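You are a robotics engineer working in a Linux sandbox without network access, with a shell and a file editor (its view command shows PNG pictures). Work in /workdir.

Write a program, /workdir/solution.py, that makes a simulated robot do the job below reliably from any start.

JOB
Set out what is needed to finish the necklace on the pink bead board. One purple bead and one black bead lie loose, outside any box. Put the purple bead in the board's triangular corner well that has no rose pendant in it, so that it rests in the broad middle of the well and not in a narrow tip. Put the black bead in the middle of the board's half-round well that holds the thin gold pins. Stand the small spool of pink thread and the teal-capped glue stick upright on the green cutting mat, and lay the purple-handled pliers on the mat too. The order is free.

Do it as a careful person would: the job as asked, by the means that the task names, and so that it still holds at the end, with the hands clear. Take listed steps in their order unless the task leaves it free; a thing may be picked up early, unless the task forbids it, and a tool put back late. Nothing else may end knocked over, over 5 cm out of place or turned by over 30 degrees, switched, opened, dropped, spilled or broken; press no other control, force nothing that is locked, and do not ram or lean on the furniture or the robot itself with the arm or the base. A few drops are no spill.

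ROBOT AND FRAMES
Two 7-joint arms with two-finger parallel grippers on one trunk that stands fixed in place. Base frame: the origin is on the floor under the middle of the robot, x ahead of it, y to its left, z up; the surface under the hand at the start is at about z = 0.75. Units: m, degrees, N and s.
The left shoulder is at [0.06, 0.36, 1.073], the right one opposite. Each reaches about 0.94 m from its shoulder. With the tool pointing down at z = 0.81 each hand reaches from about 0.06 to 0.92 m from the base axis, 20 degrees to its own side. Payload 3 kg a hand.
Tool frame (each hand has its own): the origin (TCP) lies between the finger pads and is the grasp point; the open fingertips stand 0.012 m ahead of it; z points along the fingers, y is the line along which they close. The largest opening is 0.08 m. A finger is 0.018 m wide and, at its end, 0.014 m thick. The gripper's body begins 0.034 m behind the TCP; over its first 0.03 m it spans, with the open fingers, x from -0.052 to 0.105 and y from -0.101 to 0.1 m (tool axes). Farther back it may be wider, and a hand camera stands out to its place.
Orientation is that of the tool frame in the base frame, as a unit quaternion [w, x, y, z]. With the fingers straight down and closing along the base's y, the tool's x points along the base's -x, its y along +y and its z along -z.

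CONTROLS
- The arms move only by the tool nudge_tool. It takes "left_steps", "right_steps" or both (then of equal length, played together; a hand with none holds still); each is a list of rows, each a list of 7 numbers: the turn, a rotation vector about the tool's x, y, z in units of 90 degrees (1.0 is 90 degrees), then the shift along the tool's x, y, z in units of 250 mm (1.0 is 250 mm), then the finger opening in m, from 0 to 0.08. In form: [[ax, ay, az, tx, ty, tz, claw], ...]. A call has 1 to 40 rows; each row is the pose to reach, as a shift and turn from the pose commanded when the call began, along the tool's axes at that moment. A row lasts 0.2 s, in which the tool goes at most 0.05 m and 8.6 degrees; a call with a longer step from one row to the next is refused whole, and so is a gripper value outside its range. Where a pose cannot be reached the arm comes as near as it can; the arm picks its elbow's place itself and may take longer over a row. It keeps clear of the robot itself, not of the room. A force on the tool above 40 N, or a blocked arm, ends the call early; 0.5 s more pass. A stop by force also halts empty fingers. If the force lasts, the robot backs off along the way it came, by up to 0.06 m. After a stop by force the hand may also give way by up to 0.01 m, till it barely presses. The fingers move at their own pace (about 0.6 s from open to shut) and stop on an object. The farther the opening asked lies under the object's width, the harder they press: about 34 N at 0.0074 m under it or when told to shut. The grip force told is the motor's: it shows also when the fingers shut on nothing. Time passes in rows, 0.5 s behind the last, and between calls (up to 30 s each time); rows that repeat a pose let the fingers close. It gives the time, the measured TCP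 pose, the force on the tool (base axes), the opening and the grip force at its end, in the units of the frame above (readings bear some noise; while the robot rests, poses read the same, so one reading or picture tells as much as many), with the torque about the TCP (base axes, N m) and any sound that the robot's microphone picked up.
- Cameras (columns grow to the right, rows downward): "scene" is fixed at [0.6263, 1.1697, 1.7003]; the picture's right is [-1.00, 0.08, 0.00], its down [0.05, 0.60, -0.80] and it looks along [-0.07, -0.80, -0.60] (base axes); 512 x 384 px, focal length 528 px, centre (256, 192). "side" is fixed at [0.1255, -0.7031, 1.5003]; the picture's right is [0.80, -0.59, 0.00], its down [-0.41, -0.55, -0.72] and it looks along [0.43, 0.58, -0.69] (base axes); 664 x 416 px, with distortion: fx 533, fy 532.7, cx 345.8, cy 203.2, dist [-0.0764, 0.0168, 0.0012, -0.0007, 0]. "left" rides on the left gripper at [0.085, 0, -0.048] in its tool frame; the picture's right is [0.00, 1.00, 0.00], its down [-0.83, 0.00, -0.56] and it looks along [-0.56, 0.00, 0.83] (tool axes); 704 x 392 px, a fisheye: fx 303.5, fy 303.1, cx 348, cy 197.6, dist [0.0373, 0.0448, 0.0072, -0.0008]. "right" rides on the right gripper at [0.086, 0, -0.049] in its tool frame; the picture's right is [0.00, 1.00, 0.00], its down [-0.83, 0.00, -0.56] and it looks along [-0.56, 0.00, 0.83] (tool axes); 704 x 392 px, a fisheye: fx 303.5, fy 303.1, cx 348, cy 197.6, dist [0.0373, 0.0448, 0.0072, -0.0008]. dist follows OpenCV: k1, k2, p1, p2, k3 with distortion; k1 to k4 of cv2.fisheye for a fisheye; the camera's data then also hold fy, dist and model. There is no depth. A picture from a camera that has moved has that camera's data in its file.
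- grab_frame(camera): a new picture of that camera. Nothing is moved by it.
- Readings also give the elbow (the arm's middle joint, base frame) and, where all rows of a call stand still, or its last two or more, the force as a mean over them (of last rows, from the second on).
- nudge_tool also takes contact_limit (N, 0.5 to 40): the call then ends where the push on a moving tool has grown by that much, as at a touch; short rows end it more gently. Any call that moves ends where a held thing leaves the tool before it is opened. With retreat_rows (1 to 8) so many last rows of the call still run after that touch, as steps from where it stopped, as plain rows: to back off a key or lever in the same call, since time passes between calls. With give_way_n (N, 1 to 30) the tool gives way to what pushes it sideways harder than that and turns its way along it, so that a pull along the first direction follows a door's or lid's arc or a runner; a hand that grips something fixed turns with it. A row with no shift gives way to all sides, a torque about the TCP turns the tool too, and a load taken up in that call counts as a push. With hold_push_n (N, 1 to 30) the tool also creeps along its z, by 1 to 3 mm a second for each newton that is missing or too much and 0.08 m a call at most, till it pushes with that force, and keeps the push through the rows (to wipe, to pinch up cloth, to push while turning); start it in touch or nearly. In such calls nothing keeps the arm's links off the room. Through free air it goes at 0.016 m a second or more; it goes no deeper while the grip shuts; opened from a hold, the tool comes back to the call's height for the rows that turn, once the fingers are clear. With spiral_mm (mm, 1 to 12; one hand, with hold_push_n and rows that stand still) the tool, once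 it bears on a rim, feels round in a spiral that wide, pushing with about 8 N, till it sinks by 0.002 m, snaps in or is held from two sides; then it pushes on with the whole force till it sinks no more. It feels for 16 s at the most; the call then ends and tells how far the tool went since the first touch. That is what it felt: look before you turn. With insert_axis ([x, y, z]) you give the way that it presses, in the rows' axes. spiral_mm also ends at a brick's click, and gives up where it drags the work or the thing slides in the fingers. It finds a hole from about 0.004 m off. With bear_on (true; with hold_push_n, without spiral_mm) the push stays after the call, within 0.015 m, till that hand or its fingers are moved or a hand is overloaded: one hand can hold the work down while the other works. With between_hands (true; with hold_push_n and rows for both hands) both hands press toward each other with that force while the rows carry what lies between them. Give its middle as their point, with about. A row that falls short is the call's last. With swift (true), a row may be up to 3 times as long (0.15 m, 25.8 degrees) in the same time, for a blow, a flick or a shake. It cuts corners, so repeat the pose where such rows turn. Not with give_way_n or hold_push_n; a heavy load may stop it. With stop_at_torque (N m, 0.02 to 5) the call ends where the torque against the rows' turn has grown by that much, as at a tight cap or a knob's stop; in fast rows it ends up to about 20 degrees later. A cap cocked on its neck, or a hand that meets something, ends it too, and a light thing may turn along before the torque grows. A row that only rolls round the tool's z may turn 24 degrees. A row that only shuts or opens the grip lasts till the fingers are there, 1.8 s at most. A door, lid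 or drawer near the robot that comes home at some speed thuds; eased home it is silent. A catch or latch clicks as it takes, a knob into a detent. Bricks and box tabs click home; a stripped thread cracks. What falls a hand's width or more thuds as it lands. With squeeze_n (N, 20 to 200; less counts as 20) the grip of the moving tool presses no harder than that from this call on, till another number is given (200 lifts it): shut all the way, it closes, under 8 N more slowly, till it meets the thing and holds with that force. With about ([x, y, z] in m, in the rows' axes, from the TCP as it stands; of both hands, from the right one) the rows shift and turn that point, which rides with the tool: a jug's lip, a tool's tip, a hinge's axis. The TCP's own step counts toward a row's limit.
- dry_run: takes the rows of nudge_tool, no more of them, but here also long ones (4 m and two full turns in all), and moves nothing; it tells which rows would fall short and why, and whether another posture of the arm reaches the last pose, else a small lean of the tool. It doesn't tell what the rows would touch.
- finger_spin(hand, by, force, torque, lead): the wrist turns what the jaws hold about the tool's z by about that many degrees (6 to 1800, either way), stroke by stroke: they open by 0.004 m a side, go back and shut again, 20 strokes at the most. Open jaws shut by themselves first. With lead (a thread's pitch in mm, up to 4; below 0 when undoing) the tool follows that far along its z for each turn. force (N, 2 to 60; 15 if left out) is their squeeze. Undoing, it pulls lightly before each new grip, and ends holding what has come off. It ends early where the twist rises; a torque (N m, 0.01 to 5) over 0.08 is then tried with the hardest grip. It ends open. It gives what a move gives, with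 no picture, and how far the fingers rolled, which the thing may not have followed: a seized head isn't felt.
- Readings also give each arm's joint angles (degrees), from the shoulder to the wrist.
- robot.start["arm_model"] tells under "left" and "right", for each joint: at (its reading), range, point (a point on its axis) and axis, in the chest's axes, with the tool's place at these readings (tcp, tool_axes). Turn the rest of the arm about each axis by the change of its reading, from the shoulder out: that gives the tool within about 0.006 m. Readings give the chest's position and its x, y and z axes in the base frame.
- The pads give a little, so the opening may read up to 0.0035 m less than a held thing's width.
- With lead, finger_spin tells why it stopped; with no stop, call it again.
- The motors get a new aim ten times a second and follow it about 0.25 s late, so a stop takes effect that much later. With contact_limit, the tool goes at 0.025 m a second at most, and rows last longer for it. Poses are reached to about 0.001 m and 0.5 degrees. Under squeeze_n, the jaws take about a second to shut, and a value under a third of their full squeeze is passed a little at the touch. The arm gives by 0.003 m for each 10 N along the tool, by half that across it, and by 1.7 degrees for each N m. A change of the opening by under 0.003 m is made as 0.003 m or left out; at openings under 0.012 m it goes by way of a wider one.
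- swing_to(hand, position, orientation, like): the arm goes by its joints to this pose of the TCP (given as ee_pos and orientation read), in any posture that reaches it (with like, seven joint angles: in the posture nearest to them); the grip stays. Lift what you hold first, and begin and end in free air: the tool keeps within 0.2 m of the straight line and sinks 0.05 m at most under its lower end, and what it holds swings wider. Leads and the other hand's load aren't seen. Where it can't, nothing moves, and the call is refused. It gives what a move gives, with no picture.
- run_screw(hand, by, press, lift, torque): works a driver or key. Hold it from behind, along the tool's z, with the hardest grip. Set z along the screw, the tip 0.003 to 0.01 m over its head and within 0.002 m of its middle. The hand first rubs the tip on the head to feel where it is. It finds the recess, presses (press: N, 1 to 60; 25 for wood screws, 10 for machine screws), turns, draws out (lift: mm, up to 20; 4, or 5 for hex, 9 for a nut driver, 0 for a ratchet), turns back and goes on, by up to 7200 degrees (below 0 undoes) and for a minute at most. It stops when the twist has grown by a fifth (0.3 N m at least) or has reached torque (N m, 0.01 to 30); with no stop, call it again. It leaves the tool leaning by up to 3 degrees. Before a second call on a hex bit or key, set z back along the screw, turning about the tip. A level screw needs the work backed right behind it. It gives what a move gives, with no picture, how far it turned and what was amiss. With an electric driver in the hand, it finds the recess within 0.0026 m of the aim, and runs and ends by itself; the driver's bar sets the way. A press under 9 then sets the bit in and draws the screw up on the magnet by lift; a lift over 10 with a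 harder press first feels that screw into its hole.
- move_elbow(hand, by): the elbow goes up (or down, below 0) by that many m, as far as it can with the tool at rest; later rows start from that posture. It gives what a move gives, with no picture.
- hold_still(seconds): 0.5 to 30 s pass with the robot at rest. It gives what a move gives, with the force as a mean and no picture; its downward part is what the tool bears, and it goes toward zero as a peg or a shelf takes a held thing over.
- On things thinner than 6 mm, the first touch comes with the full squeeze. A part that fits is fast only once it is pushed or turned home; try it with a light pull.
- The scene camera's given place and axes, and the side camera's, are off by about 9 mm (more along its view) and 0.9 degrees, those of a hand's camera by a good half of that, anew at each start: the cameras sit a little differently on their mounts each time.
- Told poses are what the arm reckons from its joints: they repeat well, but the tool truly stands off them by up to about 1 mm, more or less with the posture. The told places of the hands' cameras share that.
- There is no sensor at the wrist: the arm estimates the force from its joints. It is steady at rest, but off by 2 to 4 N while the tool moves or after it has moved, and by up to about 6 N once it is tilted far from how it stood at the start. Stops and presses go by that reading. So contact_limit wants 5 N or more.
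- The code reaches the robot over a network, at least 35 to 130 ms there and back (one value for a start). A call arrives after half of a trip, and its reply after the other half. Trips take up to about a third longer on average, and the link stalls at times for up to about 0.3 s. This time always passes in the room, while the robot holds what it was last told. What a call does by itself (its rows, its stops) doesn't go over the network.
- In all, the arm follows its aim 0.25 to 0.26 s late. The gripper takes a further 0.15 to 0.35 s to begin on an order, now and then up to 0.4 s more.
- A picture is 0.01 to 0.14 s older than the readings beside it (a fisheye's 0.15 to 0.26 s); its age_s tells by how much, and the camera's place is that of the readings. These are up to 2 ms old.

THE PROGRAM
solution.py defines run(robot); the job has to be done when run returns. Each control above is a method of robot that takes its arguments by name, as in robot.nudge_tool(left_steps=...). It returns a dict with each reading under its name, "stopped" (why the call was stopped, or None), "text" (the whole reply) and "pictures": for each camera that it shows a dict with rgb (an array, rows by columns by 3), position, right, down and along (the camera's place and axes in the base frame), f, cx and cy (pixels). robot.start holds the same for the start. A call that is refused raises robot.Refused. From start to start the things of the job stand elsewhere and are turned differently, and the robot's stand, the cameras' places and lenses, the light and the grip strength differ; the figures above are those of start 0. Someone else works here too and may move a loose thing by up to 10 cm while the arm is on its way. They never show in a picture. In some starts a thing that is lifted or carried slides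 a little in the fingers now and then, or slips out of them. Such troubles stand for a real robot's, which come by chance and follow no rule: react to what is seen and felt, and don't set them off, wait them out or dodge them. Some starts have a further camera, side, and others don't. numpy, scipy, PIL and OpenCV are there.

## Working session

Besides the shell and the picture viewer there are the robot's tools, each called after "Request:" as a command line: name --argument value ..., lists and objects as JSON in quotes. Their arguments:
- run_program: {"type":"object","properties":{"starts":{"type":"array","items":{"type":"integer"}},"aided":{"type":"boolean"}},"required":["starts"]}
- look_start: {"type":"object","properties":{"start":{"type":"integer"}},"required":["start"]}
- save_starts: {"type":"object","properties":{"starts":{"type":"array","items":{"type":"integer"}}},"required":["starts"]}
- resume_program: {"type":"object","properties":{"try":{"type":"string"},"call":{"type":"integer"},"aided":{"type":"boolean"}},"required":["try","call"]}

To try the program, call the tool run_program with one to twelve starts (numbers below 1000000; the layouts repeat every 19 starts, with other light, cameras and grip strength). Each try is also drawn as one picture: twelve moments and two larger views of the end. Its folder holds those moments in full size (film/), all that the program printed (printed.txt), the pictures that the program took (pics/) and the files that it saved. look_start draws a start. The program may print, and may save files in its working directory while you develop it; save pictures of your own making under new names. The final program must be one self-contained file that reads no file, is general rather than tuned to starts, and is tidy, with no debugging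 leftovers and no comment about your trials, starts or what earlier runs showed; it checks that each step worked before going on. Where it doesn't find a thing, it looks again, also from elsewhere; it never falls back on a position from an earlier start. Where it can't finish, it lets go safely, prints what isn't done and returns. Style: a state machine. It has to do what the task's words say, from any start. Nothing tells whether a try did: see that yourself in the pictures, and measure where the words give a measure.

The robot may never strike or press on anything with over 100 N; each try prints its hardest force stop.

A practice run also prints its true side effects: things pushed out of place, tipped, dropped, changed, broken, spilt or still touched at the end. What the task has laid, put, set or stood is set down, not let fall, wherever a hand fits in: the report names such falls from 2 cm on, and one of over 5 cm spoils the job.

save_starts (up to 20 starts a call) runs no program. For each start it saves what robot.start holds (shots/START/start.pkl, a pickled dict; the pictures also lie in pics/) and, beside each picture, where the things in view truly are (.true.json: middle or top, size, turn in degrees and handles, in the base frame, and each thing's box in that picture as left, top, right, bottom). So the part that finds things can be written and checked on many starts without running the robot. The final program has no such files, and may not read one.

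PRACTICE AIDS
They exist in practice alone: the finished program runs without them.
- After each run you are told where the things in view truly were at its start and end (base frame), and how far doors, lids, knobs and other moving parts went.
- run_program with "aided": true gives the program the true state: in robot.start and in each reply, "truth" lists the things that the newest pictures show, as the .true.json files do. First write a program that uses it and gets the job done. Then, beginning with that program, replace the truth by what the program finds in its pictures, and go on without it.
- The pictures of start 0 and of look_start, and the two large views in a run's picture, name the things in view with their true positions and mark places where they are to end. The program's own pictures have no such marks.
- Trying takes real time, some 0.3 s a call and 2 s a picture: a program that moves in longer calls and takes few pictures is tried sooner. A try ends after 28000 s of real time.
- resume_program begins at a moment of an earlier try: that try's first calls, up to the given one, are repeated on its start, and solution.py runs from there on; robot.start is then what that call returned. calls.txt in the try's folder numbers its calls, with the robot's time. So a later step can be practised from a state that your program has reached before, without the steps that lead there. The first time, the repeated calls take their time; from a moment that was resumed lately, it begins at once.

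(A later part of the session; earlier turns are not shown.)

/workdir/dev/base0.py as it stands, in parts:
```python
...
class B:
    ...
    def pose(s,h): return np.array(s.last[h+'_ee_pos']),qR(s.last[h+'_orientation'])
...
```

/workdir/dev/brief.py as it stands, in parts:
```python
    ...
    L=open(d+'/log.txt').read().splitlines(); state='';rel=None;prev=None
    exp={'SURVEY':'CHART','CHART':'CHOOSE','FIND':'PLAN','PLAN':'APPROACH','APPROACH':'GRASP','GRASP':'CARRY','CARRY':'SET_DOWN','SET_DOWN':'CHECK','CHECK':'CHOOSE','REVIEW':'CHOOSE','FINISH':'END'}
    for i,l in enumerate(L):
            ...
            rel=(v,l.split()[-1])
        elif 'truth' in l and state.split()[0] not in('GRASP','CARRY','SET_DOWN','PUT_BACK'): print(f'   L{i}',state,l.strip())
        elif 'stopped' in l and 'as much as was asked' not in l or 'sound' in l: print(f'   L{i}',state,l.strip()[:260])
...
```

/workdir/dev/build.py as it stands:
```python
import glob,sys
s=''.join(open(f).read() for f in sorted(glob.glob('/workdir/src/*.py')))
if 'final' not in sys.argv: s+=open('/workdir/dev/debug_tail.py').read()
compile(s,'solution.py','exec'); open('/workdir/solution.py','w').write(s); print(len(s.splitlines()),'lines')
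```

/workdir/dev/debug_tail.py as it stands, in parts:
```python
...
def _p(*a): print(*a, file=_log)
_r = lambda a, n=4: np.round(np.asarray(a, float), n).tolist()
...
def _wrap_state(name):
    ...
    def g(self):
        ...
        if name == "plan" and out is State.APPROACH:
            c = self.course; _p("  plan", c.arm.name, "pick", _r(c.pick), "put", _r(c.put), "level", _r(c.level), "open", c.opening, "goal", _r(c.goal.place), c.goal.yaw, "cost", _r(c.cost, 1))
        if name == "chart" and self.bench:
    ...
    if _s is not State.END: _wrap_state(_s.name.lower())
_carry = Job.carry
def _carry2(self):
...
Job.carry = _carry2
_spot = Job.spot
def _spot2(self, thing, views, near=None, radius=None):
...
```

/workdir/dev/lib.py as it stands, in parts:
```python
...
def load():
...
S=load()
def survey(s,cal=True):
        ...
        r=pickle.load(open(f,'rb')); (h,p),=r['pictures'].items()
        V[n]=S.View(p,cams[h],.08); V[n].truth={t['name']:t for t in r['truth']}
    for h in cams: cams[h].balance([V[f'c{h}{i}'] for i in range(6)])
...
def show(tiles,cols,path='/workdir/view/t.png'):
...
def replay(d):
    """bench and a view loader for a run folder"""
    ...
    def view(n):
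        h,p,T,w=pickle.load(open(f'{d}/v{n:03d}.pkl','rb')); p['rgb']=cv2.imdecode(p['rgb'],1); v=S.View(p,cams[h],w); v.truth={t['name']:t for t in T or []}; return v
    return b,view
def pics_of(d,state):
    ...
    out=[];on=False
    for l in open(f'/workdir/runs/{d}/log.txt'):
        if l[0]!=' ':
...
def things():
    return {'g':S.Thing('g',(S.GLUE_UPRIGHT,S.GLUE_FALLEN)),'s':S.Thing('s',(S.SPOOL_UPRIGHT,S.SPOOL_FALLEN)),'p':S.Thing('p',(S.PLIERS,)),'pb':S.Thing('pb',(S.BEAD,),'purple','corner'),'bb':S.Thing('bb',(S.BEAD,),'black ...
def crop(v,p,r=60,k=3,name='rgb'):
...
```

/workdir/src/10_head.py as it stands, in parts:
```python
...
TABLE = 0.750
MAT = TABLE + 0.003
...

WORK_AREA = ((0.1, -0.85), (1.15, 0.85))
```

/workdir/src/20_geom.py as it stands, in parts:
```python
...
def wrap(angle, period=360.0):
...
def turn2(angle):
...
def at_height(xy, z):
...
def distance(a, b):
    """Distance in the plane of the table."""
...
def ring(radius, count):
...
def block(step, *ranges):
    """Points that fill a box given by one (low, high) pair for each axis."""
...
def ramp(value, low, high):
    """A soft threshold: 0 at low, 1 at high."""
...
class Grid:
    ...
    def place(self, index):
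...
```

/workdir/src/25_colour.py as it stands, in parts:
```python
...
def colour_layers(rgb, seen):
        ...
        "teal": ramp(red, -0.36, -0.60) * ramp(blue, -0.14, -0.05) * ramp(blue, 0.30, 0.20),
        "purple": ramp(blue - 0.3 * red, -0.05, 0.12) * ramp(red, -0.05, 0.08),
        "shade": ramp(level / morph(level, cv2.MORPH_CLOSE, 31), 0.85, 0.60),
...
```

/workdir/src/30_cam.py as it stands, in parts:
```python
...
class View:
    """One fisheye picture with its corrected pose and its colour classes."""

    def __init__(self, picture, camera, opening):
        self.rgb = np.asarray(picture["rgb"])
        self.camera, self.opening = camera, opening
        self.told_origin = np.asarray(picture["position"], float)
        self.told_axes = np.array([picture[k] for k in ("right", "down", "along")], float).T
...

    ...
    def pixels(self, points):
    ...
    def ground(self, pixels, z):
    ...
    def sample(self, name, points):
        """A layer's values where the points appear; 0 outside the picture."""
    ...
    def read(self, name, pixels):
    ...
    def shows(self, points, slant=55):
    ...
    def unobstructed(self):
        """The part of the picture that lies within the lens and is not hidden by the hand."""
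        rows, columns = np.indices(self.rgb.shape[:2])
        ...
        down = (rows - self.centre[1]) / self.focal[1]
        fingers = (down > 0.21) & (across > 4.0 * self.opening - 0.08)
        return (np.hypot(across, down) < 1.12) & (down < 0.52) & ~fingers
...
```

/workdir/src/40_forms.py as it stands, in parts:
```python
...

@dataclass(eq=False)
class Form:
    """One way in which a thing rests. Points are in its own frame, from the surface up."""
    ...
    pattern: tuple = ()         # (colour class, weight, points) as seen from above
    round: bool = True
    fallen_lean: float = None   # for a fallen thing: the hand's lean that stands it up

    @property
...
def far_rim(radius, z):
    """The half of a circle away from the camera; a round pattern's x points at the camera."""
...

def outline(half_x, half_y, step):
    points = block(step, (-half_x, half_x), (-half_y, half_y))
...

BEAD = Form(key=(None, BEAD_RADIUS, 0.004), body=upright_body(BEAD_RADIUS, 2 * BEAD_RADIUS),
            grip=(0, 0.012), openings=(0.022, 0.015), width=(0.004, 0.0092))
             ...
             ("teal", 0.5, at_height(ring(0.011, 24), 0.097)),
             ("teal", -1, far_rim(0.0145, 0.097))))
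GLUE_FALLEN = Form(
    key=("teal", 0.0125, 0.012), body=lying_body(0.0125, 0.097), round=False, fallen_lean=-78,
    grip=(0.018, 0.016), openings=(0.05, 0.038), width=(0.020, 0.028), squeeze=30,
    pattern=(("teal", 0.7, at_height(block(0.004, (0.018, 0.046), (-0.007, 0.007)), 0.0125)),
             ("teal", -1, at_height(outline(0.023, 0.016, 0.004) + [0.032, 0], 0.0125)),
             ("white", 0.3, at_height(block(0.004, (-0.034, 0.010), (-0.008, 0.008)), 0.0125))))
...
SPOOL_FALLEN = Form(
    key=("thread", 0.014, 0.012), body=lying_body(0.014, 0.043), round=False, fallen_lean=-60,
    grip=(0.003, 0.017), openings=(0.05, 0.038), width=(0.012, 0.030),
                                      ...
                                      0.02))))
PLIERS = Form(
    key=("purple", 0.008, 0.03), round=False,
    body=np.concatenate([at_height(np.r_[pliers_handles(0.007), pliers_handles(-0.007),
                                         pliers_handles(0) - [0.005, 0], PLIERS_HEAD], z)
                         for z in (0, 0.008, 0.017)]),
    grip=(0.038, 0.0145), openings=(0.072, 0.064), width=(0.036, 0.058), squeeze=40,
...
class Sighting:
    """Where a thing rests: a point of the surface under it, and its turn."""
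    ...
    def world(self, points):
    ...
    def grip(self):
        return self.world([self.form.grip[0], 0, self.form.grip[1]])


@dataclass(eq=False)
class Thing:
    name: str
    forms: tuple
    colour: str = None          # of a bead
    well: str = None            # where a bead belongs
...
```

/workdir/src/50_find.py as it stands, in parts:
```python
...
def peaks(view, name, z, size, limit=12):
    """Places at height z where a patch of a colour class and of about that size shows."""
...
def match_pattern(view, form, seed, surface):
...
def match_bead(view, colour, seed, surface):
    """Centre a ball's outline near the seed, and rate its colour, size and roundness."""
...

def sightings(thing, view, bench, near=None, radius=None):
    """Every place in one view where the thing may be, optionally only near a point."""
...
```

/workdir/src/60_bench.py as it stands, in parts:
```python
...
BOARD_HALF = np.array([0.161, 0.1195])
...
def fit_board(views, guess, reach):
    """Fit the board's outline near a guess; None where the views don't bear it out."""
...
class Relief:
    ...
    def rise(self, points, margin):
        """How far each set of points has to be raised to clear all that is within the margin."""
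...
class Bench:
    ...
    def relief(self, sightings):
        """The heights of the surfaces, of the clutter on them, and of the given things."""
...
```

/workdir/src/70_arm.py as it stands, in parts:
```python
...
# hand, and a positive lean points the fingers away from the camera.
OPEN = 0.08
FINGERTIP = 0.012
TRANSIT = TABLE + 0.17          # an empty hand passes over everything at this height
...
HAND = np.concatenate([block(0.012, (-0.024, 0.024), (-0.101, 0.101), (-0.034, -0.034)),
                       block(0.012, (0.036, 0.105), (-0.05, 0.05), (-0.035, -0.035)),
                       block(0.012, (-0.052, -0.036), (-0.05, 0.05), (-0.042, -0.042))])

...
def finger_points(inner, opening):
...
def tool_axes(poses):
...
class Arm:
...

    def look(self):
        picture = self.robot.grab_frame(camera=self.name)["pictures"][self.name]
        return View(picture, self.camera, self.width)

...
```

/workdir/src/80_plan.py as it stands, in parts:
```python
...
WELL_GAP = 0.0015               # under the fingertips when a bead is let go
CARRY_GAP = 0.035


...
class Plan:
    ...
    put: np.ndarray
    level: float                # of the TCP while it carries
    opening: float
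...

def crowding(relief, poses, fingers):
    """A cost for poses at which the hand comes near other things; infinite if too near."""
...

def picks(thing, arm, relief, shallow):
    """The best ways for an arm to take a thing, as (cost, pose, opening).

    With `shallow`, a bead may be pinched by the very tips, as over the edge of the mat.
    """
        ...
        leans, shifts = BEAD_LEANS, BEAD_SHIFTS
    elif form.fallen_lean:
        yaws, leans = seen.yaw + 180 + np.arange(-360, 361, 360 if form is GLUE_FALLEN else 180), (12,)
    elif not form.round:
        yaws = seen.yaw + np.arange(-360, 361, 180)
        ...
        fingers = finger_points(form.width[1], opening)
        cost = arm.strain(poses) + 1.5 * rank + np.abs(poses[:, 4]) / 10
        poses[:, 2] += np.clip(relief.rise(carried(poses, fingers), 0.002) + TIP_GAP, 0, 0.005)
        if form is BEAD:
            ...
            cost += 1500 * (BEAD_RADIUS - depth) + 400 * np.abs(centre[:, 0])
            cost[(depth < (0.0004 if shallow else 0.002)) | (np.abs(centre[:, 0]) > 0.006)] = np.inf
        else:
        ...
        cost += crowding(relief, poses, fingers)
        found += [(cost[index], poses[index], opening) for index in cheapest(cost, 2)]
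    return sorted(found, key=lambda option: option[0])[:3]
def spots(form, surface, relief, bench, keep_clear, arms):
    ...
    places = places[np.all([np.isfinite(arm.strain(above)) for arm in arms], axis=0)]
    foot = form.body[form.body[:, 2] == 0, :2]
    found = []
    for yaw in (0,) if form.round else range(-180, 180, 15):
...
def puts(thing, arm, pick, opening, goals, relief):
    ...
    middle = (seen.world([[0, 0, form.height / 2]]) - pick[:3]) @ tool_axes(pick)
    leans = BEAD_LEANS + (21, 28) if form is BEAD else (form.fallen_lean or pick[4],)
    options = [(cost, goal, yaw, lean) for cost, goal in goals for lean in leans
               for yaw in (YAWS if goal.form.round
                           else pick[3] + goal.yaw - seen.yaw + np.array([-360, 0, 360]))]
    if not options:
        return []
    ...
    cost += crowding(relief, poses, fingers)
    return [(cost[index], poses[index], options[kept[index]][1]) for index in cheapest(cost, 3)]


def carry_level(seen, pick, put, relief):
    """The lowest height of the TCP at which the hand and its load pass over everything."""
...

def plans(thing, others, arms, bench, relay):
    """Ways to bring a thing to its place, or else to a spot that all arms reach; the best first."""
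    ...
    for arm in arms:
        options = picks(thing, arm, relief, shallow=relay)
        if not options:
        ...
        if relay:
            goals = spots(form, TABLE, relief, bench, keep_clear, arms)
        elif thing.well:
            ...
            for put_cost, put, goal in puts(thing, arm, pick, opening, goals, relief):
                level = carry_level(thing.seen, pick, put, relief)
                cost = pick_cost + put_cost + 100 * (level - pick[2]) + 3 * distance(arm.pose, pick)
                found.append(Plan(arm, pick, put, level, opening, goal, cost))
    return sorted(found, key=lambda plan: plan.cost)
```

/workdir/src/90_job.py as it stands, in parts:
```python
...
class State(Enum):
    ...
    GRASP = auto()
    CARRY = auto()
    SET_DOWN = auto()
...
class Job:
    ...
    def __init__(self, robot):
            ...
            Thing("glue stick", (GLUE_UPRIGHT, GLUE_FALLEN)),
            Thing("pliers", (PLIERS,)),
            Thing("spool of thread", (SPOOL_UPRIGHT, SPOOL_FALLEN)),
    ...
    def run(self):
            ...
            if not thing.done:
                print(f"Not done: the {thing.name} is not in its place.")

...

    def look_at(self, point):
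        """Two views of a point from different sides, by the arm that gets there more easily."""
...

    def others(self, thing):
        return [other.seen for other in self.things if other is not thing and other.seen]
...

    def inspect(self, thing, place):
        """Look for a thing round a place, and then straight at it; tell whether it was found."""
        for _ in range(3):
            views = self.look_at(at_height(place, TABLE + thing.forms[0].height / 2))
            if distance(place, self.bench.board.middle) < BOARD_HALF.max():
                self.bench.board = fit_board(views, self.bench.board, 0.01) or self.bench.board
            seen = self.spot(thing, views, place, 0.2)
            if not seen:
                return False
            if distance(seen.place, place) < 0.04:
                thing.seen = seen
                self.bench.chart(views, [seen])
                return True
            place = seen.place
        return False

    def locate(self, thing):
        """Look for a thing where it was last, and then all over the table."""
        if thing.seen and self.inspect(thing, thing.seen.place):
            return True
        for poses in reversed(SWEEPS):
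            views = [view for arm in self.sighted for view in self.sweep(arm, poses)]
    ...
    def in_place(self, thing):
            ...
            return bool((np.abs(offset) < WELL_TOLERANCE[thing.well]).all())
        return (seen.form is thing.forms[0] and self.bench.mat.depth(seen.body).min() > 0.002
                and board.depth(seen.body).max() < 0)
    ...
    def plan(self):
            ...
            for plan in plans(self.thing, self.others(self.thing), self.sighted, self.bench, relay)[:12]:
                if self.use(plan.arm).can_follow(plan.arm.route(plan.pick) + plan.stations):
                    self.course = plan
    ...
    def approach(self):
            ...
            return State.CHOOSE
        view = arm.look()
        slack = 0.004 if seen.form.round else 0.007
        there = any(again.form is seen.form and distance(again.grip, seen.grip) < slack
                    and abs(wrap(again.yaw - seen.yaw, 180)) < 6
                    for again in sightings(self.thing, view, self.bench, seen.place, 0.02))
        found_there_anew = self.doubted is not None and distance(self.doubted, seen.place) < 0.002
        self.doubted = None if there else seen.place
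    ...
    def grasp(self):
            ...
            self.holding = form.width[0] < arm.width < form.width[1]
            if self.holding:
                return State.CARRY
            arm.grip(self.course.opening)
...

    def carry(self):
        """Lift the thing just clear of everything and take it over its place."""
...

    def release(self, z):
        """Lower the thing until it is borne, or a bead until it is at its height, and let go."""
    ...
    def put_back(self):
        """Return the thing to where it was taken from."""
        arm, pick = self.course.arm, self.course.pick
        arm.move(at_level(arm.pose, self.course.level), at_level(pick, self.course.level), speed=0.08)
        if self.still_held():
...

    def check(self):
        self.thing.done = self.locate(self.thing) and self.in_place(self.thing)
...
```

View /workdir/view/t.png

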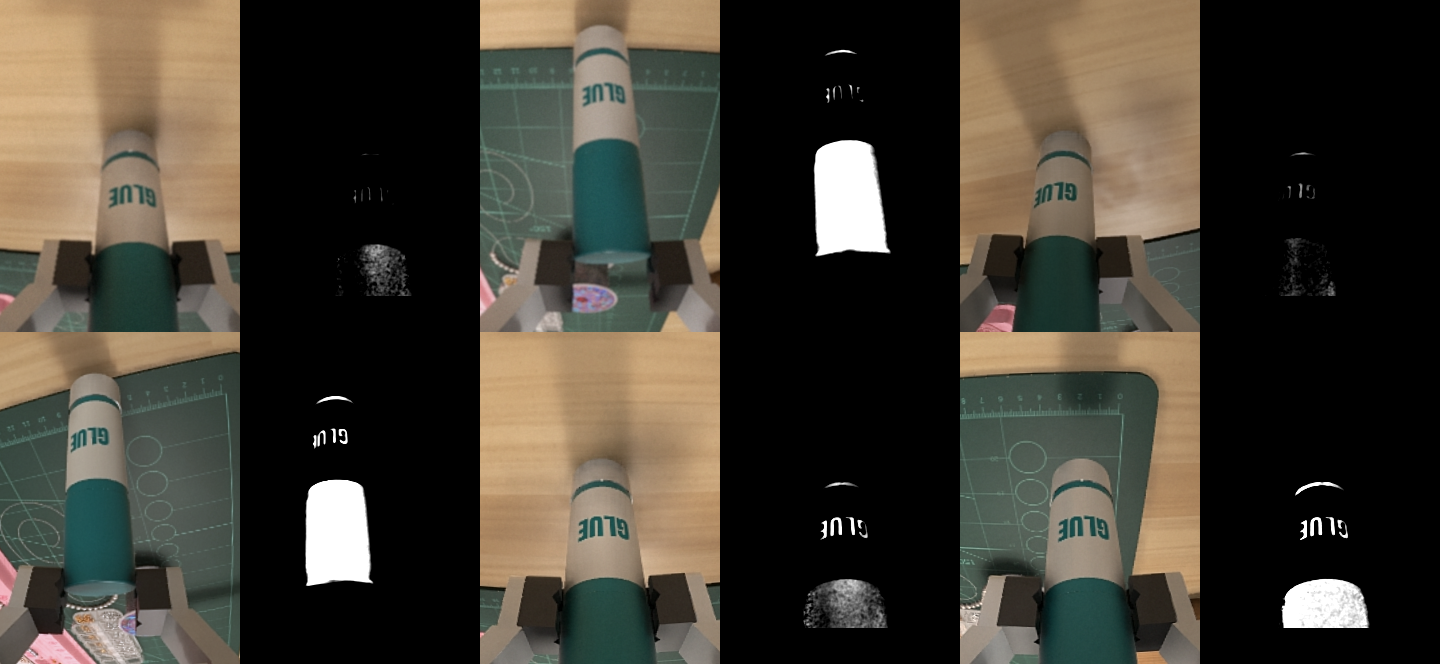

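```bash
cd /workdir; cp -r src /tmp/src_ctx3; python - <<'E'
import re
def sub(f,a,b,n=1):
    s=open(f).read(); assert s.count(a)>=1,(f,a); open(f,'w').write(s.replace(a,b) if n==0 else s.replace(a,b,n))
f='src/40_forms.py'
s=open(f).read()
# --- forms
s=s.replace('''    round: bool = True
    fallen_lean: float = None   # for a fallen thing: the hand's lean that stands it up
''','''    side: tuple = ()            # likewise, as seen by the camera of the hand that holds it
    round: bool = True
    fallen_lean: float = None   # for a fallen thing: the hand's lean that stands it up
''')
a=s.index('def outline('); b=s.index('BEAD = Form(')
s=s[:a]+'''def near_arcs(radius, *heights):
    """Parts of circles that face the camera."""
    points = ring(radius, 32)
    return np.concatenate([at_height(points[points[:, 0] > 0.75 * radius], z) for z in heights])


def outline(half_x, half_y, step):
    points = block(step, (-half_x, half_x), (-half_y, half_y))
    return points[np.isclose(np.abs(points), [half_x, half_y]).any(1)]


def pliers_form(spread):
    """The pliers with their handles spread by an angle; x runs from the handles to the jaws."""
    def both_halves(points, z=0.008):
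        opened = (points - PLIERS_PIVOT) @ turn2(-spread / 2).T + PLIERS_PIVOT
        return at_height(np.r_[opened, opened * [1, -1]], z)

    def handle(*offsets):
        x = np.linspace(-0.046, 0.046, 12)
        y = np.interp(x, (-0.01, 0.02, 0.05), (0.0207, 0.019, 0.0155))
        return np.concatenate([np.c_[x, y + offset] for offset in offsets])

    jaw = block(0.005, (0.055, 0.122), (-0.012, 0.012))
    half = np.r_[handle(-0.007, 0.007), handle(0) - [0.005, 0], jaw]
    grip = 0.038 + 0.0004 * spread
    span = 0.05 + 0.00068 * spread
    return Form(
        key=("purple", 0.008, 0.03), round=False, squeeze=40,
        body=np.concatenate([both_halves(half, z) for z in (0, 0.008, 0.017)]),
        grip=(grip, 0.0145), openings=tuple(min(span + play, OPEN) for play in (0.022, 0.014)),
        width=(0.030, span + 0.008),
        pattern=(("purple", 0.85, both_halves(handle(-0.004, 0.004))),
                 ("purple", -0.7, both_halves(handle(-0.0105, 0.0105))),
                 ("purple", -0.3, both_halves(block(0.112, (-0.055, 0.057), (0.016, 0.02)))),
                 ("shade", 0.15, both_halves(block(0.005, (0.07, 0.11), (-0.005, 0))))))


BEAD_RADIUS = 0.004
PLIERS_PIVOT = np.array([0.084, 0])

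'''+s[b:]
s=s.replace('''             ("teal", -1, far_rim(0.0145, 0.097))))
''','''             ("teal", -1, far_rim(0.0145, 0.097))),
    side=(("cool", 0.6, near_arcs(0.0125, 0.065, 0.068)),
          ("cool", -0.6, near_arcs(0.0125, 0.053, 0.058, 0.062)),
          ("cool", 0.4, near_arcs(0.0125, 0.019, 0.0205)),
          ("cool", -0.4, near_arcs(0.0125, 0.004, 0.010, 0.016, 0.0235, 0.028))))
''')
a=s.index('PLIERS = Form('); b=s.index('@dataclass(eq=False)\nclass Sighting')
s=s[:a]+'PLIERS = tuple(pliers_form(spread) for spread in range(0, 41, 5))\n\n\n'+s[b:]
open(f,'w').write(s)
sub('src/10_head.py','WORK_AREA =','OPEN = 0.08                     # of the fingers\nWORK_AREA =')
sub('src/70_arm.py','OPEN = 0.08\n','')
sub('src/25_colour.py','''        "purple":''','''        "cool": ramp(red, 0.05, -0.25),
        "purple":''')
# --- finding
f='src/50_find.py'
s=open(f).read()
a=s.index('def sightings(')
s=s[:a]+'''def match_forms(view, forms, seed, surface):
    """The form that fits best near a seed, out of several that look alike."""
    found = []
    for form in forms:
        found.append(match_pattern(view, form, seed, surface))
        if not 0.25 < found[-1].score < 0.88:
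            break
    return max(found, key=lambda sighting: sighting.score)


def sightings(thing, view, bench, near=None, radius=None):
    """Every place in one view where the thing may be, optionally only near a point."""
    found = []
    for (name, height, size), forms in itertools.groupby(thing.forms, lambda form: form.key):
        forms = list(forms)
        name = name or ("shade" if thing.colour == "black" else thing.colour)
        for seed in peaks(view, name, TABLE + height, size, 150 if thing.colour else 8):
            if near is not None and distance(seed, near) > radius + 4 * size:
                continue
            surface = bench.surface(seed)
            if seed[0] < bench.edge:
                continue
            if thing.colour:
                seed = view.ground(view.pixels(seed), surface + height)
                found.append(match_bead(view, thing.colour, seed, surface))
            elif surface <= MAT:
                found.append(match_forms(view, forms, seed, surface))
    return [s for s in found if s.score > 0.4 and (near is None or distance(s.place, near) < radius)]


def best_sighting(thing, views, bench, near=None, radius=None, allowed=lambda sighting: True):
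    """The sighting that the views agree on best, or None."""
    lists = [[s for s in sightings(thing, view, bench, near, radius) if allowed(s)] for view in views]
    best, best_support = None, 0.3
    for sighting in itertools.chain(*lists):
        key = sighting.world([0, 0, sighting.form.key[1]])
        votes = [max((other.score for other in found if sighting.agrees(other, 1.5)), default=0.0)
                 for view, found in zip(views, lists) if view.shows(key)]
        support = sum(votes) / (len(votes) + 0.5) + 0.1 * sighting.score
        confirmed = np.count_nonzero(votes) >= min(len(votes), 2)
        if confirmed and sighting.score > 0.55 and support > best_support:
            best, best_support = sighting, support
    return best
'''
open(f,'w').write(s)
sub('src/40_forms.py','''        return self.world([self.form.grip[0], 0, self.form.grip[1]])
''','''        return self.world([self.form.grip[0], 0, self.form.grip[1]])

    def agrees(self, other, slack=1.0):
        """Whether two sightings show a thing resting the same way in the same place."""
        reach = slack * (0.004 if self.form.round else 0.007)
        return (self.form.key == other.form.key and distance(self.grip, other.grip) < reach
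                and abs(wrap(self.yaw - other.yaw, 180)) < 6 * slack)
''')
# --- planning
f='src/80_plan.py'
s=open(f).read()
s=s.replace('CARRY_GAP = 0.035\n','CARRY_GAP = 0.012               # under what is carried\n')
a=s.index('    level: float '); b=s.index('def crowding(')
s=s[:a]+'''    path: np.ndarray            # from above the pick to above the put
    opening: float
    goal: Sighting
    cost: float

    @property
    def stations(self):
        return [*self.arm.route(self.pick), *self.path[:-1:8], self.path[-1], self.put]


def cheapest(costs, count, groups=None):
    """Indices of the lowest finite costs, at most one of each group."""
    order = np.argsort(costs)
    if groups is not None:
        order = order[np.sort(np.unique(groups[order], return_index=True)[1])]
    return [index for index in order[:count] if np.isfinite(costs[index])]


'''+s[b:]
s=s.replace('for index in cheapest(cost, 2)]','for index in cheapest(cost, 2, poses[:, 3])]')
s=s.replace('''    return [(cost[index], poses[index], options[kept[index]][1]) for index in cheapest(cost, 3)]''',
'''    return [(cost[index], poses[index], options[kept[index]][1])
            for index in cheapest(cost, 3, poses[:, 3])]''')
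a=s.index('def carry_level('); b=s.index('def plans(')
s=s[:a]+'''def carry_path(seen, pick, put, relief):
    """Poses at which the hand and its load pass low over everything between pick and put."""
    held = (seen.body - pick[:3]) @ tool_axes(pick)
    path = path_through([at_level(pick, 0), at_level(pick, 0), at_level(put, 0)], 0.012, 4)
    points = np.concatenate([held, HAND, finger_points(0, seen.form.width[1])])
    needed = relief.rise(carried(path, points), 0.014) + CARRY_GAP
    needed[[0, -1]] = np.maximum(needed[[0, -1]], [pick[2] + CARRY_GAP, put[2]])
    rows = np.arange(len(path))
    path[:, 2] = (needed - 0.008 * np.abs(rows - rows[:, None])).max(1)
    return path


def shift_in_hand(view, pose, seen, pick):
    """How a thing has slid and swung in the fingers, as a change of the pose that took it."""
    shifts = np.array([[0, 0, slide, 0, swing] for slide in np.arange(-0.006, 0.042, 0.001)
                       for swing in range(-40, 41, 2)])
    facing = Sighting(seen.form, at_height(pick, seen.place[2]), pick[3] + 180)
    scores = 0
    for name, weight, points in seen.form.side:
        held = (facing.world(points) - (pick + shifts)[:, None, :3]) @ tool_axes(pick + shifts)
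        scores = scores + weight * view.sample(name, carried(pose, held)).mean(1)
    return shifts[scores.argmax()] * (scores.max() > 0.65), scores.max()


'''+s[b:]
s=s.replace('''                level = carry_level(thing.seen, pick, put, relief)
                cost = pick_cost + put_cost + 100 * (level - pick[2]) + 3 * distance(arm.pose, pick)
                found.append(Plan(arm, pick, put, level, opening, goal, cost))''','''                path = carry_path(thing.seen, pick, put, relief)
                cost = (pick_cost + put_cost + 100 * (path[:, 2].max() - pick[2])
                        + 3 * distance(arm.pose, pick))
                found.append(Plan(arm, pick, put, path, opening, goal, cost))''')
open(f,'w').write(s)
E
cat dev/t_plan.py; cd dev; sed -i 's/(S.PLIERS,)/S.PLIERS/' lib.py; python - <<'E'
from lib import *
import re,time
for d in ['006_start2']+['007_start%d'%i for i in (0,2,3,4,5,6,7,8)]:
    L=open(f'/workdir/runs/{d}/log.txt').read().splitlines()
    if not os.path.exists(f'/workdir/runs/{d}/bench.pkl'): continue
    b,v=replay(d)
    i0=[i for i,l in enumerate(L) if l.startswith('PLAN glue')][0]
    pick=np.array(eval(re.search(r'pick (\[.*?\])',L[i0+1]).group(1)))
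    out=[]
    for l in L[i0:]:
        if l.startswith('CHECK'): break
        m=re.search(r'n=\d+ (\[.*?\])',l)
        if m: pos=eval(m.group(1))
        if 'inhand' in l: tr=l.split('stick')[1]
        if 'picture' in l: out.append((int(l.split()[2]),pos,tr if len(out)>1 else ''))
    for n,pos,tr in out[1:]:
        vw=v(n); vw.opening=.08
        sh,sc=S.shift_in_hand(vw,np.r_[pos,pick[3:]],S.Sighting(S.GLUE_UPRIGHT,S.at_height(pick,.75)),pick)
        print(d,n,np.round(sh[[2,4]],3),round(float(sc),2),tr)
b,v=replay('007_start8'); T=things()
for n in (22,23,24,25,26,128,129,130):
    t=time.time(); print(n,[(S.PLIERS.index(s.form)*5,np.round(s.place,4).tolist(),round(s.yaw,1),round(s.score,2)) for s in S.sightings(T['p'],v(n),b)],round(time.time()-t,1))
E
```

```text
from lib import *
import time
class R: pass
for s in map(int,sys.argv[1:]):
    V,cams,T=survey(s); sv=[v for n,v in V.items() if n[:2] in('cl','cr')]+[V['pw'],V['cw']]
    r=R(); r.start=pickle.load(open(f'/workdir/shots/{s}/start.pkl','rb')); j=S.Job(r); j.sighted=j.arms
    mat=S.find_mat(sv); board=S.find_board(sv); j.bench=S.Bench(S.find_table_edge(sv,mat),mat,board,S.pendant_side(sv,board))
    for t in j.things: t.seen=j.spot(t,sv)
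    j.bench.chart(sv,j.others(None)); print('start',s,np.round(mat.middle,2))
    for t in j.things:
        t0=time.time()
        for relay in (False,True):
            P=S.plans(t,j.others(t),j.arms,j.bench,relay)
            if P: break
        if not P: print('  ',t.name,'NO PLAN'); continue
        c=P[0]; print('  ',t.name[:6],'RELAY' if relay else '',c.arm.name,np.round(c.pick,3).tolist(),np.round(c.put,3).tolist(),'lift %.3f'%(c.level-c.pick[2]),c.opening,'cost %.1f'%c.cost,'%.1fs'%(time.time()-t0)); t.seen=c.goal
007_start0 18 [ 1.e-03 -2.e+00] 0.95 
007_start0 19 [ 1.e-03 -2.e+00] 0.98  [-0.9, 0.0, 27.8] tilt 0
007_start2 18 [ 0.002 -2.   ] 0.97 
007_start2 19 [ 0.002 -2.   ] 0.99  [-3.1, 0.2, 26.9] tilt 1
007_start3 18 [ 0.002 -2.   ] 0.95 
007_start3 19 [ 0.037 18.   ] 0.75  [19.1, -2.6, 60.5] tilt 22
007_start4 18 [ 0.002 -2.   ] 0.92 
007_start4 19 [ 0.039 22.   ] 0.78  [24.1, -2.5, 61.2] tilt 25
007_start5 18 [ 1.e-03 -2.e+00] 0.94 
007_start5 19 [ 1.e-03 -2.e+00] 0.95  [-0.5, -0.1, 27.7] tilt 1
007_start6 18 [ 0.002 -2.   ] 0.94 
007_start6 19 [ 0.003 -2.   ] 0.99  [1.2, 0.6, 27.7] tilt 0
007_start7 18 [ 1.e-03 -2.e+00] 0.94 
007_start7 19 [ 0.002 -2.   ] 0.95  [-2.1, -1.0, 27.9] tilt 0
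007_start8 18 [ 0.002 -2.   ] 0.99 
007_start8 19 [ 0.003 -2.   ] 0.99  [-2.1, -0.2, 27.8] tilt 0
22 [(0, [0.3674, -0.1347, 0.75], np.float64(80.9), 0.93)] 0.2
23 [(0, [0.3676, -0.1336, 0.75], np.float64(81.0), 0.95)] 0.2
24 [(25, [0.4185, -0.1131, 0.75], np.float64(119.6), 0.95), (25, [0.4199, -0.1188, 0.75], np.float64(123.0), 0.8)] 2.1
25 [(25, [0.4175, -0.1136, 0.75], np.float64(119.7), 0.96)] 0.8
26 [(25, [0.4182, -0.1131, 0.75], np.float64(120.6), 0.95), (25, [0.4184, -0.1132, 0.75], np.float64(120.7), 0.95)] 1.6
128 [(25, [0.418, -0.1131, 0.75], np.float64(120.0), 0.96), (25, [0.4184, -0.1134, 0.75], np.float64(120.0), 0.96)] 1.7
129 [(25, [0.4177, -0.1129, 0.75], np.float64(120.2), 0.97), (25, [0.4178, -0.1129, 0.75], np.float64(120.3), 0.97)] 1.7
130 [(25, [0.4187, -0.1128, 0.75], np.float64(120.8), 0.9), (25, [0.4189, -0.1138, 0.75], np.float64(120.2), 0.9)] 1.7
```

```bash
cd /workdir; python - <<'E'
def sub(f,a,b):
    s=open(f).read(); assert s.count(a)==1,(f,a,s.count(a)); open(f,'w').write(s.replace(a,b))
f='src/40_forms.py'
sub(f,'''near_arcs(0.0125, 0.065, 0.068)''','near_arcs(0.0125, 0.0645, 0.0675)')
sub(f,'0.053, 0.058, 0.062)','0.053, 0.057, 0.061)')
sub(f,'0.019, 0.0205)','0.0195, 0.021)')
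sub(f,'0.004, 0.010, 0.016, 0.0235, 0.028)','0.004, 0.010, 0.0165, 0.024, 0.028)')
sub('src/80_plan.py','(scores.max() > 0.65), scores.max()','(scores.max() > 0.6)')
sub('src/70_arm.py','''    def look(self):
        picture = self.robot.grab_frame(camera=self.name)["pictures"][self.name]
        return View(picture, self.camera, self.width)''','''    def look(self):
        return View(self.robot.grab_frame(camera=self.name)["pictures"][self.name], self.camera)''')
sub('src/30_cam.py','''    def __init__(self, picture, camera, opening):
        self.rgb = np.asarray(picture["rgb"])
        self.camera, self.opening = camera, opening
''','''    def __init__(self, picture, camera):
        self.rgb, self.camera = np.asarray(picture["rgb"]), camera
''')
sub('src/30_cam.py','''is not hidden by the hand."""''','''is not hidden by the open hand."""''')
sub('src/30_cam.py','(across > 4.0 * self.opening - 0.08)','(across > 0.24)')
sub('src/70_arm.py','''                       block(0.012, (-0.052, -0.036), (-0.05, 0.05), (-0.042, -0.042))])''','''                       block(0.012, (-0.052, -0.036), (-0.05, 0.05), (-0.042, -0.042)),
                       *(at_height(ring(0.055, 16), z) for z in np.arange(-0.26, -0.06, 0.025))])''')
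f='src/90_job.py'
sub(f,'(PLIERS,))','PLIERS)')
sub(f,'    CARRY = auto()','    LIFT = auto()\n    CARRY = auto()')
s=open(f).read()
a=s.index('    def look_at('); b=s.index('    def others(')
s=s[:a]+'''    def look_at(self, point, swings=(-30, 30)):
        """Views of a point from different sides, by the arm that sees it more easily from above."""
        def viewpoints(arm):
            poses = [arm.viewpoint(point, swing) for swing in swings]
            return np.array(sorted(poses, key=lambda pose: abs(pose[3] - arm.pose[3])))

        def effort(arm):
            poses = viewpoints(arm)
            return np.mean(np.minimum(arm.strain(poses), 9) + poses[:, 4] / 10) + distance(arm.pose, point)

        arm = min(self.sighted, key=effort)
        return self.views_from(arm, viewpoints(arm))

'''+s[b:]
a=s.index('    def inspect('); b=s.index('    def locate(')
s=s[:a]+'''    def inspect(self, thing, place):
        """Look for a thing round a place, and then straight at it; tell whether it was found."""
        for _ in range(3):
            point = at_height(place, TABLE + thing.forms[0].height / 2)
            views = self.look_at(point)
            if distance(place, self.bench.board.middle) < BOARD_HALF.max():
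                self.bench.board = fit_board(views, self.bench.board, 0.01) or self.bench.board
            seen = self.spot(thing, views, place, 0.2)
            if not seen:
                views += self.look_at(point, (-75, 75))
                seen = self.spot(thing, views, place, 0.2)
            if not seen:
                return False
            if distance(seen.place, place) < 0.04:
                thing.seen = seen
                self.bench.chart(views, [seen])
                return True
            place = seen.place
        return False

'''+s[b:]
s=s.replace('''        return (seen.form is thing.forms[0] and self.bench''','''        return (not seen.form.fallen_lean and self.bench''')
s=s.replace('can_follow(plan.arm.route(plan.pick) + plan.stations)','can_follow(plan.stations)')
s=s.replace('''        view = arm.look()
        slack = 0.004 if seen.form.round else 0.007
        there = any(again.form is seen.form and distance(again.grip, seen.grip) < slack
                    and abs(wrap(again.yaw - seen.yaw, 180)) < 6
                    for again in sightings(self.thing, view, self.bench, seen.place, 0.02))
''','''        there = any(map(seen.agrees, sightings(self.thing, arm.look(), self.bench, seen.place, 0.02)))
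''')
s=s.replace('''            if self.holding:
                return State.CARRY''','''            if self.holding:
                return State.LIFT''')
a=s.index('    def carry('); b=s.index('    def release(')
s=s[:a]+'''    def load_has_shifted(self):
        """Look how the thing sits in the fingers, and allow for a shift in the pick and the put."""
        course, seen = self.course, self.thing.seen
        if not seen.form.side:
            return False
        shift = shift_in_hand(course.arm.look(), course.arm.pose, seen, course.pick)
        if shift[2] < 0.006 and abs(shift[4]) < 6:
            return False
        course.pick, course.put = course.pick + shift, course.put + shift
        return True

    def lift(self):
        """Lift the thing just clear; if it slides in the fingers, it has to be taken anew."""
        arrived = self.course.arm.move(self.course.path[0], speed=0.04)
        if not self.still_held():
            return State.CHOOSE
        return State.PUT_BACK if self.load_has_shifted() or not arrived else State.CARRY

    def carry(self):
        """Take the thing over its place, and right it if it has swung in the fingers."""
        course, arm = self.course, self.course.arm
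        arrived = arm.move(*course.path[1:]) and arm.is_at(course.path[-1])
        if not self.still_held():
            return State.CHOOSE
        if not arrived:
            return State.PUT_BACK
        if self.load_has_shifted():
            self.hold_over(course.put)
        return State.SET_DOWN

    def hold_over(self, pose):
        arm = self.course.arm
        above = at_level(pose, max(arm.pose[2], pose[2] + 0.005))
        arm.move(at_level(arm.pose, above[2]), above, speed=0.04)

'''+s[b:]
a=s.index('        arm, pick = self.course.arm, self.course.pick\n        arm.move(at_level(arm.pose, self.course.level)'); b=s.index('    def check(')
s=s[:a]+'''        course, arm = self.course, self.course.arm
        passed = np.linalg.norm((course.path - arm.pose) * [1, 1, 1, 0.003, 0.003], axis=1).argmin()
        if passed:
            arm.move(*course.path[passed::-1])
        self.hold_over(course.pick)
        self.release(course.pick[2])
        return State.CHOOSE

'''+s[b:]
s=s.replace('print(f"Not done: the {thing.name} is not in its place.")','print(f"Not done: putting the {thing.name} in place.")')
open(f,'w').write(s)
# dev tools
sub('dev/lib.py','S.View(p,cams[h],.08)','S.View(p,cams[h])'); sub('dev/lib.py','S.View(p,cams[h],w)','S.View(p,cams[h])')
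sub('dev/t_plan.py','c.level-','c.path[:,2].max()-')
f='dev/debug_tail.py'; s=open(f).read()
s=s.replace('_r(c.level)','_r(c.path[:, 2].max())')
a=s.index('_carry = Job.carry'); b=s.index('_spot = Job.spot')
s=s[:a]+'''_sih = shift_in_hand
def shift_in_hand(*a):
    out = _sih(*a); _p("  shift", _r(out)); return out
'''+s[b:]
open(f,'w').write(s)
f='dev/brief.py'; s=open(f).read()
s=s.replace("'GRASP':'CARRY',","'GRASP':'LIFT','LIFT':'CARRY',").replace("('GRASP','CARRY','SET_DOWN','PUT_BACK')","('GRASP','LIFT','CARRY','SET_DOWN','PUT_BACK')")
s+="        elif l.startswith('  shift') and (eval(l[8:])[2]>.0045 or abs(eval(l[8:])[4])>4): print(f'   L{i}',state,l.strip())\n"
open(f,'w').write(s)
E
cat > dev/t_fallen.py <<'E'
from lib import *
import time
class R: pass
for s,ns in ((3,(22,23)),(4,(22,23))):
    b,v=replay(f'007_start{s}')
    r=R(); r.start=pickle.load(open(f'/workdir/shots/{s}/start.pkl','rb')); j=S.Job(r); j.sighted=j.arms; j.bench=b
    t=j.things[0]; t.seen=j.spot(t,[v(n) for n in ns]); b.chart([v(n) for n in ns],[t.seen]); print(t.seen.place,t.seen.yaw,t.seen.form is S.GLUE_FALLEN)
    rel=b.relief([])
    for arm in j.arms:
        o=S.picks(t,arm,rel,False); print(arm.name,[(round(c,1),np.round(p,3).tolist(),op) for c,p,op in o])
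    for relay in (False,True):
        t0=time.time(); P=S.plans(t,[],j.arms,b,relay)
        for c in P[:4]: print('  ',relay,c.arm.name,np.round(c.pick,3).tolist(),np.round(c.put,3).tolist(),'lift %.3f'%(c.path[:,2].max()-c.pick[2]),c.opening,'cost %.1f'%c.cost,'%.1fs'%(time.time()-t0))
    g=b.grid; im=(rel.widened[0]-.74)*4000; im[g.index(t.seen.body)]=255; show([cv2.resize(im[150:450,300:700],None,fx=2,fy=2,interpolation=0)],1)
E
cd dev; python t_fallen.py
```

```text
[0.64285278 0.30085608 0.753     ] -5.291666666666657 True
right []
left []
[0.69082405 0.3296558  0.753     ] 2.25 True
right []
left []
```

View /workdir/view/t.png

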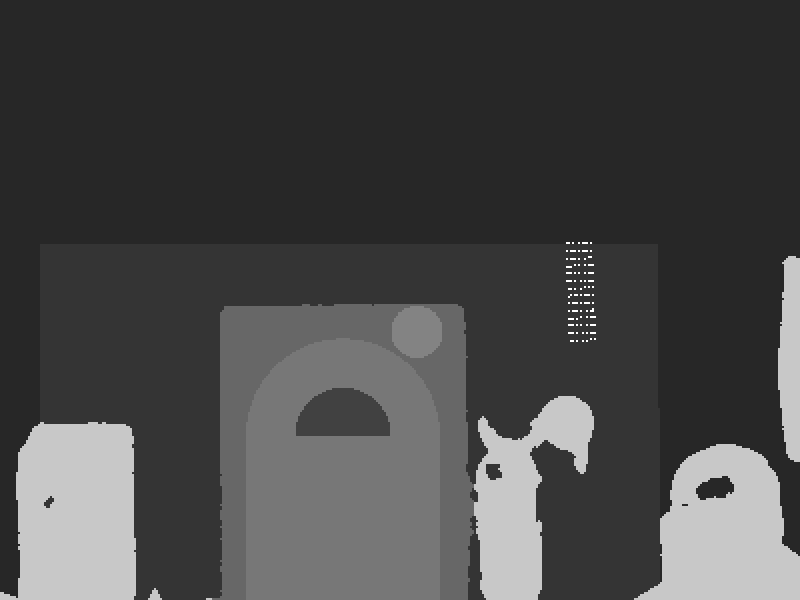

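```bash
cd /workdir; python - <<'E'
def sub(f,a,b):
    s=open(f).read(); assert s.count(a)==1,(f,a,s.count(a)); open(f,'w').write(s.replace(a,b))
f='src/80_plan.py'
sub(f,'def picks(thing, arm, relief, shallow):','def picks(thing, arm, relief, relay):')
sub(f,'With `shallow`, a bead may be pinched by the very tips, as over the edge of the mat.','For a relay, a bead may be pinched by the very tips, as over the edge of the mat.')
sub(f,'0.0004 if shallow else','0.0004 if relay else')
sub(f,'''    elif form.fallen_lean:
        yaws, leans = seen.yaw + 180 + np.arange(-360, 361, 360 if form is GLUE_FALLEN else 180), (12,)
''','''    elif form.fallen_lean and not relay:
        yaws = seen.yaw + 180 + np.arange(-360, 361, 360 if form is GLUE_FALLEN else 180)
        leans = (10, 0)
''')
sub(f,"+ np.abs(poses[:, 4]) / 10\n","+ np.abs(poses[:, 4] - leans[0]) / 10\n")
sub(f,'''    leans = BEAD_LEANS + (21, 28) if form is BEAD else (form.fallen_lean or pick[4],)
    options = [(cost, goal, yaw, lean) for cost, goal in goals for lean in leans
               for yaw in (YAWS if goal.form.round
                           else pick[3] + goal.yaw - seen.yaw + np.array([-360, 0, 360]))]
''','''    options = []
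    for cost, goal in goals:
        if goal.form.round:
            yaws, leans = YAWS, BEAD_LEANS + (21, 28) if form is BEAD else (form.fallen_lean or 0,)
        else:
            yaws, leans = pick[3] + goal.yaw - seen.yaw + np.array([-360, 0, 360]), (0,)
        options += itertools.product([cost], [goal], yaws, leans)
''')
sub(f,'picks(thing, arm, relief, shallow=relay)','picks(thing, arm, relief, relay)')
sub(f,'goals = spots(form, TABLE,','goals = spots(thing.seen.form, TABLE,')
sub(f,'''    foot = form.body[form.body[:, 2] == 0, :2]
''','''    foot = np.unique(form.body[:, :2].round(3), axis=0)
''')
sub('src/40_forms.py','fallen_lean=-78','fallen_lean=-80')
sub('src/40_forms.py','fallen_lean=-60','fallen_lean=-68')
sub('src/70_arm.py','ring(0.055, 16)','ring(0.06, 16)')
E
cd dev; python t_fallen.py; python t_plan.py 1 2 3
```

```text
[0.64285278 0.30085608 0.753     ] -5.291666666666657 True
right []
left [(np.float64(2.7), [0.661, 0.299, 0.769, -185.292, 0.0], 0.05), (np.float64(4.2), [0.661, 0.299, 0.769, -185.292, 0.0], 0.038)]
   False left [0.661, 0.299, 0.769, -185.292, 0.0] [0.63, 0.29, 0.821, -105.0, -80.0] lift 0.064 0.05 cost 12.8 0.2s
   False left [0.661, 0.299, 0.769, -185.292, 0.0] [0.63, 0.29, 0.821, -120.0, -80.0] lift 0.064 0.05 cost 12.8 0.2s
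   False left [0.661, 0.299, 0.769, -185.292, 0.0] [0.63, 0.29, 0.821, -135.0, -80.0] lift 0.064 0.05 cost 12.8 0.2s
   False left [0.661, 0.299, 0.769, -185.292, 0.0] [0.63, 0.29, 0.821, -105.0, -80.0] lift 0.064 0.038 cost 14.3 0.2s
   True left [0.661, 0.299, 0.769, -5.292, 0.0] [0.518, 0.27, 0.766, 0.0, 0.0] lift 0.012 0.05 cost 3.0 0.2s
   True left [0.661, 0.299, 0.769, -5.292, 0.0] [0.516, 0.279, 0.766, 30.0, 0.0] lift 0.012 0.05 cost 3.4 0.2s
   True left [0.661, 0.299, 0.769, -5.292, 0.0] [0.513, 0.283, 0.766, 45.0, 0.0] lift 0.012 0.05 cost 3.5 0.2s
   True left [0.661, 0.299, 0.769, -5.292, 0.0] [0.518, 0.27, 0.766, 0.0, 0.0] lift 0.012 0.038 cost 4.5 0.2s
[0.69082405 0.3296558  0.753     ] 2.25 True
right []
left [(np.float64(2.7), [0.709, 0.33, 0.769, -177.75, 0.0], 0.05), (np.float64(4.2), [0.709, 0.33, 0.769, -177.75, 0.0], 0.038)]
   False left [0.709, 0.33, 0.769, -177.75, 0.0] [0.68, 0.32, 0.821, -105.0, -80.0] lift 0.064 0.05 cost 12.8 0.2s
   False left [0.709, 0.33, 0.769, -177.75, 0.0] [0.68, 0.32, 0.821, -120.0, -80.0] lift 0.064 0.05 cost 12.8 0.2s
   False left [0.709, 0.33, 0.769, -177.75, 0.0] [0.68, 0.32, 0.821, -135.0, -80.0] lift 0.064 0.05 cost 12.8 0.2s
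   False left [0.709, 0.33, 0.769, -177.75, 0.0] [0.68, 0.32, 0.821, -105.0, -80.0] lift 0.064 0.038 cost 14.3 0.2s
   True left [0.709, 0.33, 0.769, 2.25, 0.0] [0.567, 0.145, 0.766, -15.0, 0.0] lift 0.012 0.05 cost 3.5 0.2s
   True left [0.709, 0.33, 0.769, 2.25, 0.0] [0.566, 0.141, 0.766, -30.0, 0.0] lift 0.012 0.05 cost 3.6 0.2s
   True left [0.709, 0.33, 0.769, 2.25, 0.0] [0.563, 0.237, 0.766, -45.0, 0.0] lift 0.012 0.05 cost 3.6 0.2s
   True left [0.709, 0.33, 0.769, 2.25, 0.0] [0.567, 0.145, 0.766, -15.0, 0.0] lift 0.012 0.038 cost 5.0 0.2s
start 1 [0.8 0.1]
   glue s  left [0.512, 0.297, 0.818, 0.0, 0.0] [0.63, 0.32, 0.821, 0.0, 0.0] lift 0.015 0.06 cost 3.9 0.3s
   pliers  right [0.376, -0.238, 0.764, 123.875, 0.0] [0.703, -0.121, 0.768, 30.0, 0.0] lift 0.015 0.07200000000000001 cost 8.5 0.3s
   spool   right [0.448, 0.067, 0.776, 45.0, 0.0] [0.62, 0.12, 0.779, 45.0, 0.0] lift 0.015 0.056 cost 7.8 0.4s
   purple  right [0.471, 0.158, 0.762, 45.0, 0.0] [0.694, 0.007, 0.779, 45.0, 0.0] lift 0.028 0.022 cost 10.5 0.4s
   black   left [0.401, -0.04, 0.762, -45.0, 0.0] [0.763, 0.092, 0.77, -15.0, 0.0] lift 0.032 0.022 cost 10.7 0.4s
start 2 [0.77 0.05]
   glue s  left [0.459, 0.249, 0.818, -15.0, 0.0] [0.58, 0.23, 0.821, -15.0, 0.0] lift 0.015 0.06 cost 3.8 0.4s
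   pliers  right [0.399, -0.313, 0.764, -75.333, 0.0] [0.637, -0.177, 0.768, -45.0, 0.0] lift 0.015 0.07200000000000001 cost 8.7 0.3s
   spool   right [0.415, -0.006, 0.776, 45.0, 0.0] [0.57, 0.08, 0.779, 45.0, 0.0] lift 0.015 0.056 cost 6.8 0.4s
   purple  right [0.372, -0.001, 0.762, 45.0, 0.0] [0.643, -0.044, 0.779, 45.0, 0.0] lift 0.028 0.022 cost 10.6 0.5s
   black   left [0.447, -0.071, 0.762, -45.0, 0.0] [0.712, 0.041, 0.77, 0.0, 0.0] lift 0.032 0.022 cost 8.7 0.5s
start 3 [0.8  0.05]
   glue s  left [0.51, 0.248, 0.818, -15.0, 0.0] [0.63, 0.27, 0.821, -15.0, 0.0] lift 0.015 0.06 cost 4.0 0.4s
   pliers  right [0.706, -0.35, 0.764, 80.778, 0.0] [0.727, -0.15, 0.768, 15.0, 0.0] lift 0.052 0.07200000000000001 cost 13.3 0.2s
   spool   left [0.567, 0.056, 0.776, -30.0, 0.0] [0.62, 0.12, 0.779, -15.0, 0.0] lift 0.015 0.056 cost 7.0 0.4s
   purple  right [0.525, -0.153, 0.762, 30.0, 0.0] [0.694, -0.044, 0.779, 30.0, 0.0] lift 0.028 0.022 cost 9.9 0.5s
   black   right [0.632, -0.285, 0.762, 90.0, 0.0] [0.761, 0.041, 0.772, 15.0, 14.0] lift 0.033 0.022 cost 13.8 0.4s
```

```bash
cd /workdir; sed -n 45,52p runs/007_start3/calls.txt | cut -c1-150; python - <<'E'
import pickle,numpy as np
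for s in (0,3,7,12):
    r=pickle.load(open(f'/workdir/shots/{s}/start.pkl','rb')); print(r['chest position'],r['arm_model']['left']['point'][0],r['arm_model']['right']['point'][0],r['chest axes'][0])
E
cd dev; python build.py
```

```text
45 88.0 s grab_frame
46 89.1 s nudge_tool
47 90.8 s nudge_tool
48 92.7 s nudge_tool
49 93.9 s nudge_tool
50 96.1 s nudge_tool
51 96.2 s grab_frame
52 99.2 s nudge_tool
[-0.0001, 0.0001, 1.073] [0.06, 0.36, 0.0] [0.06, -0.36, 0.0] [1.0, -0.0002, 0.0]
[0.0003, 0.0001, 1.0732] [0.06, 0.36, 0.0] [0.06, -0.36, 0.0] [1.0, 0.0, 0.0]
[0.0001, 0.0002, 1.0729] [0.06, 0.36, 0.0] [0.06, -0.36, 0.0] [1.0, 0.0, 0.0]
[0.0001, -0.0001, 1.0732] [0.06, 0.36, 0.0] [0.06, -0.36, 0.0] [1.0, -0.0002, 0.0]
1562 lines
```

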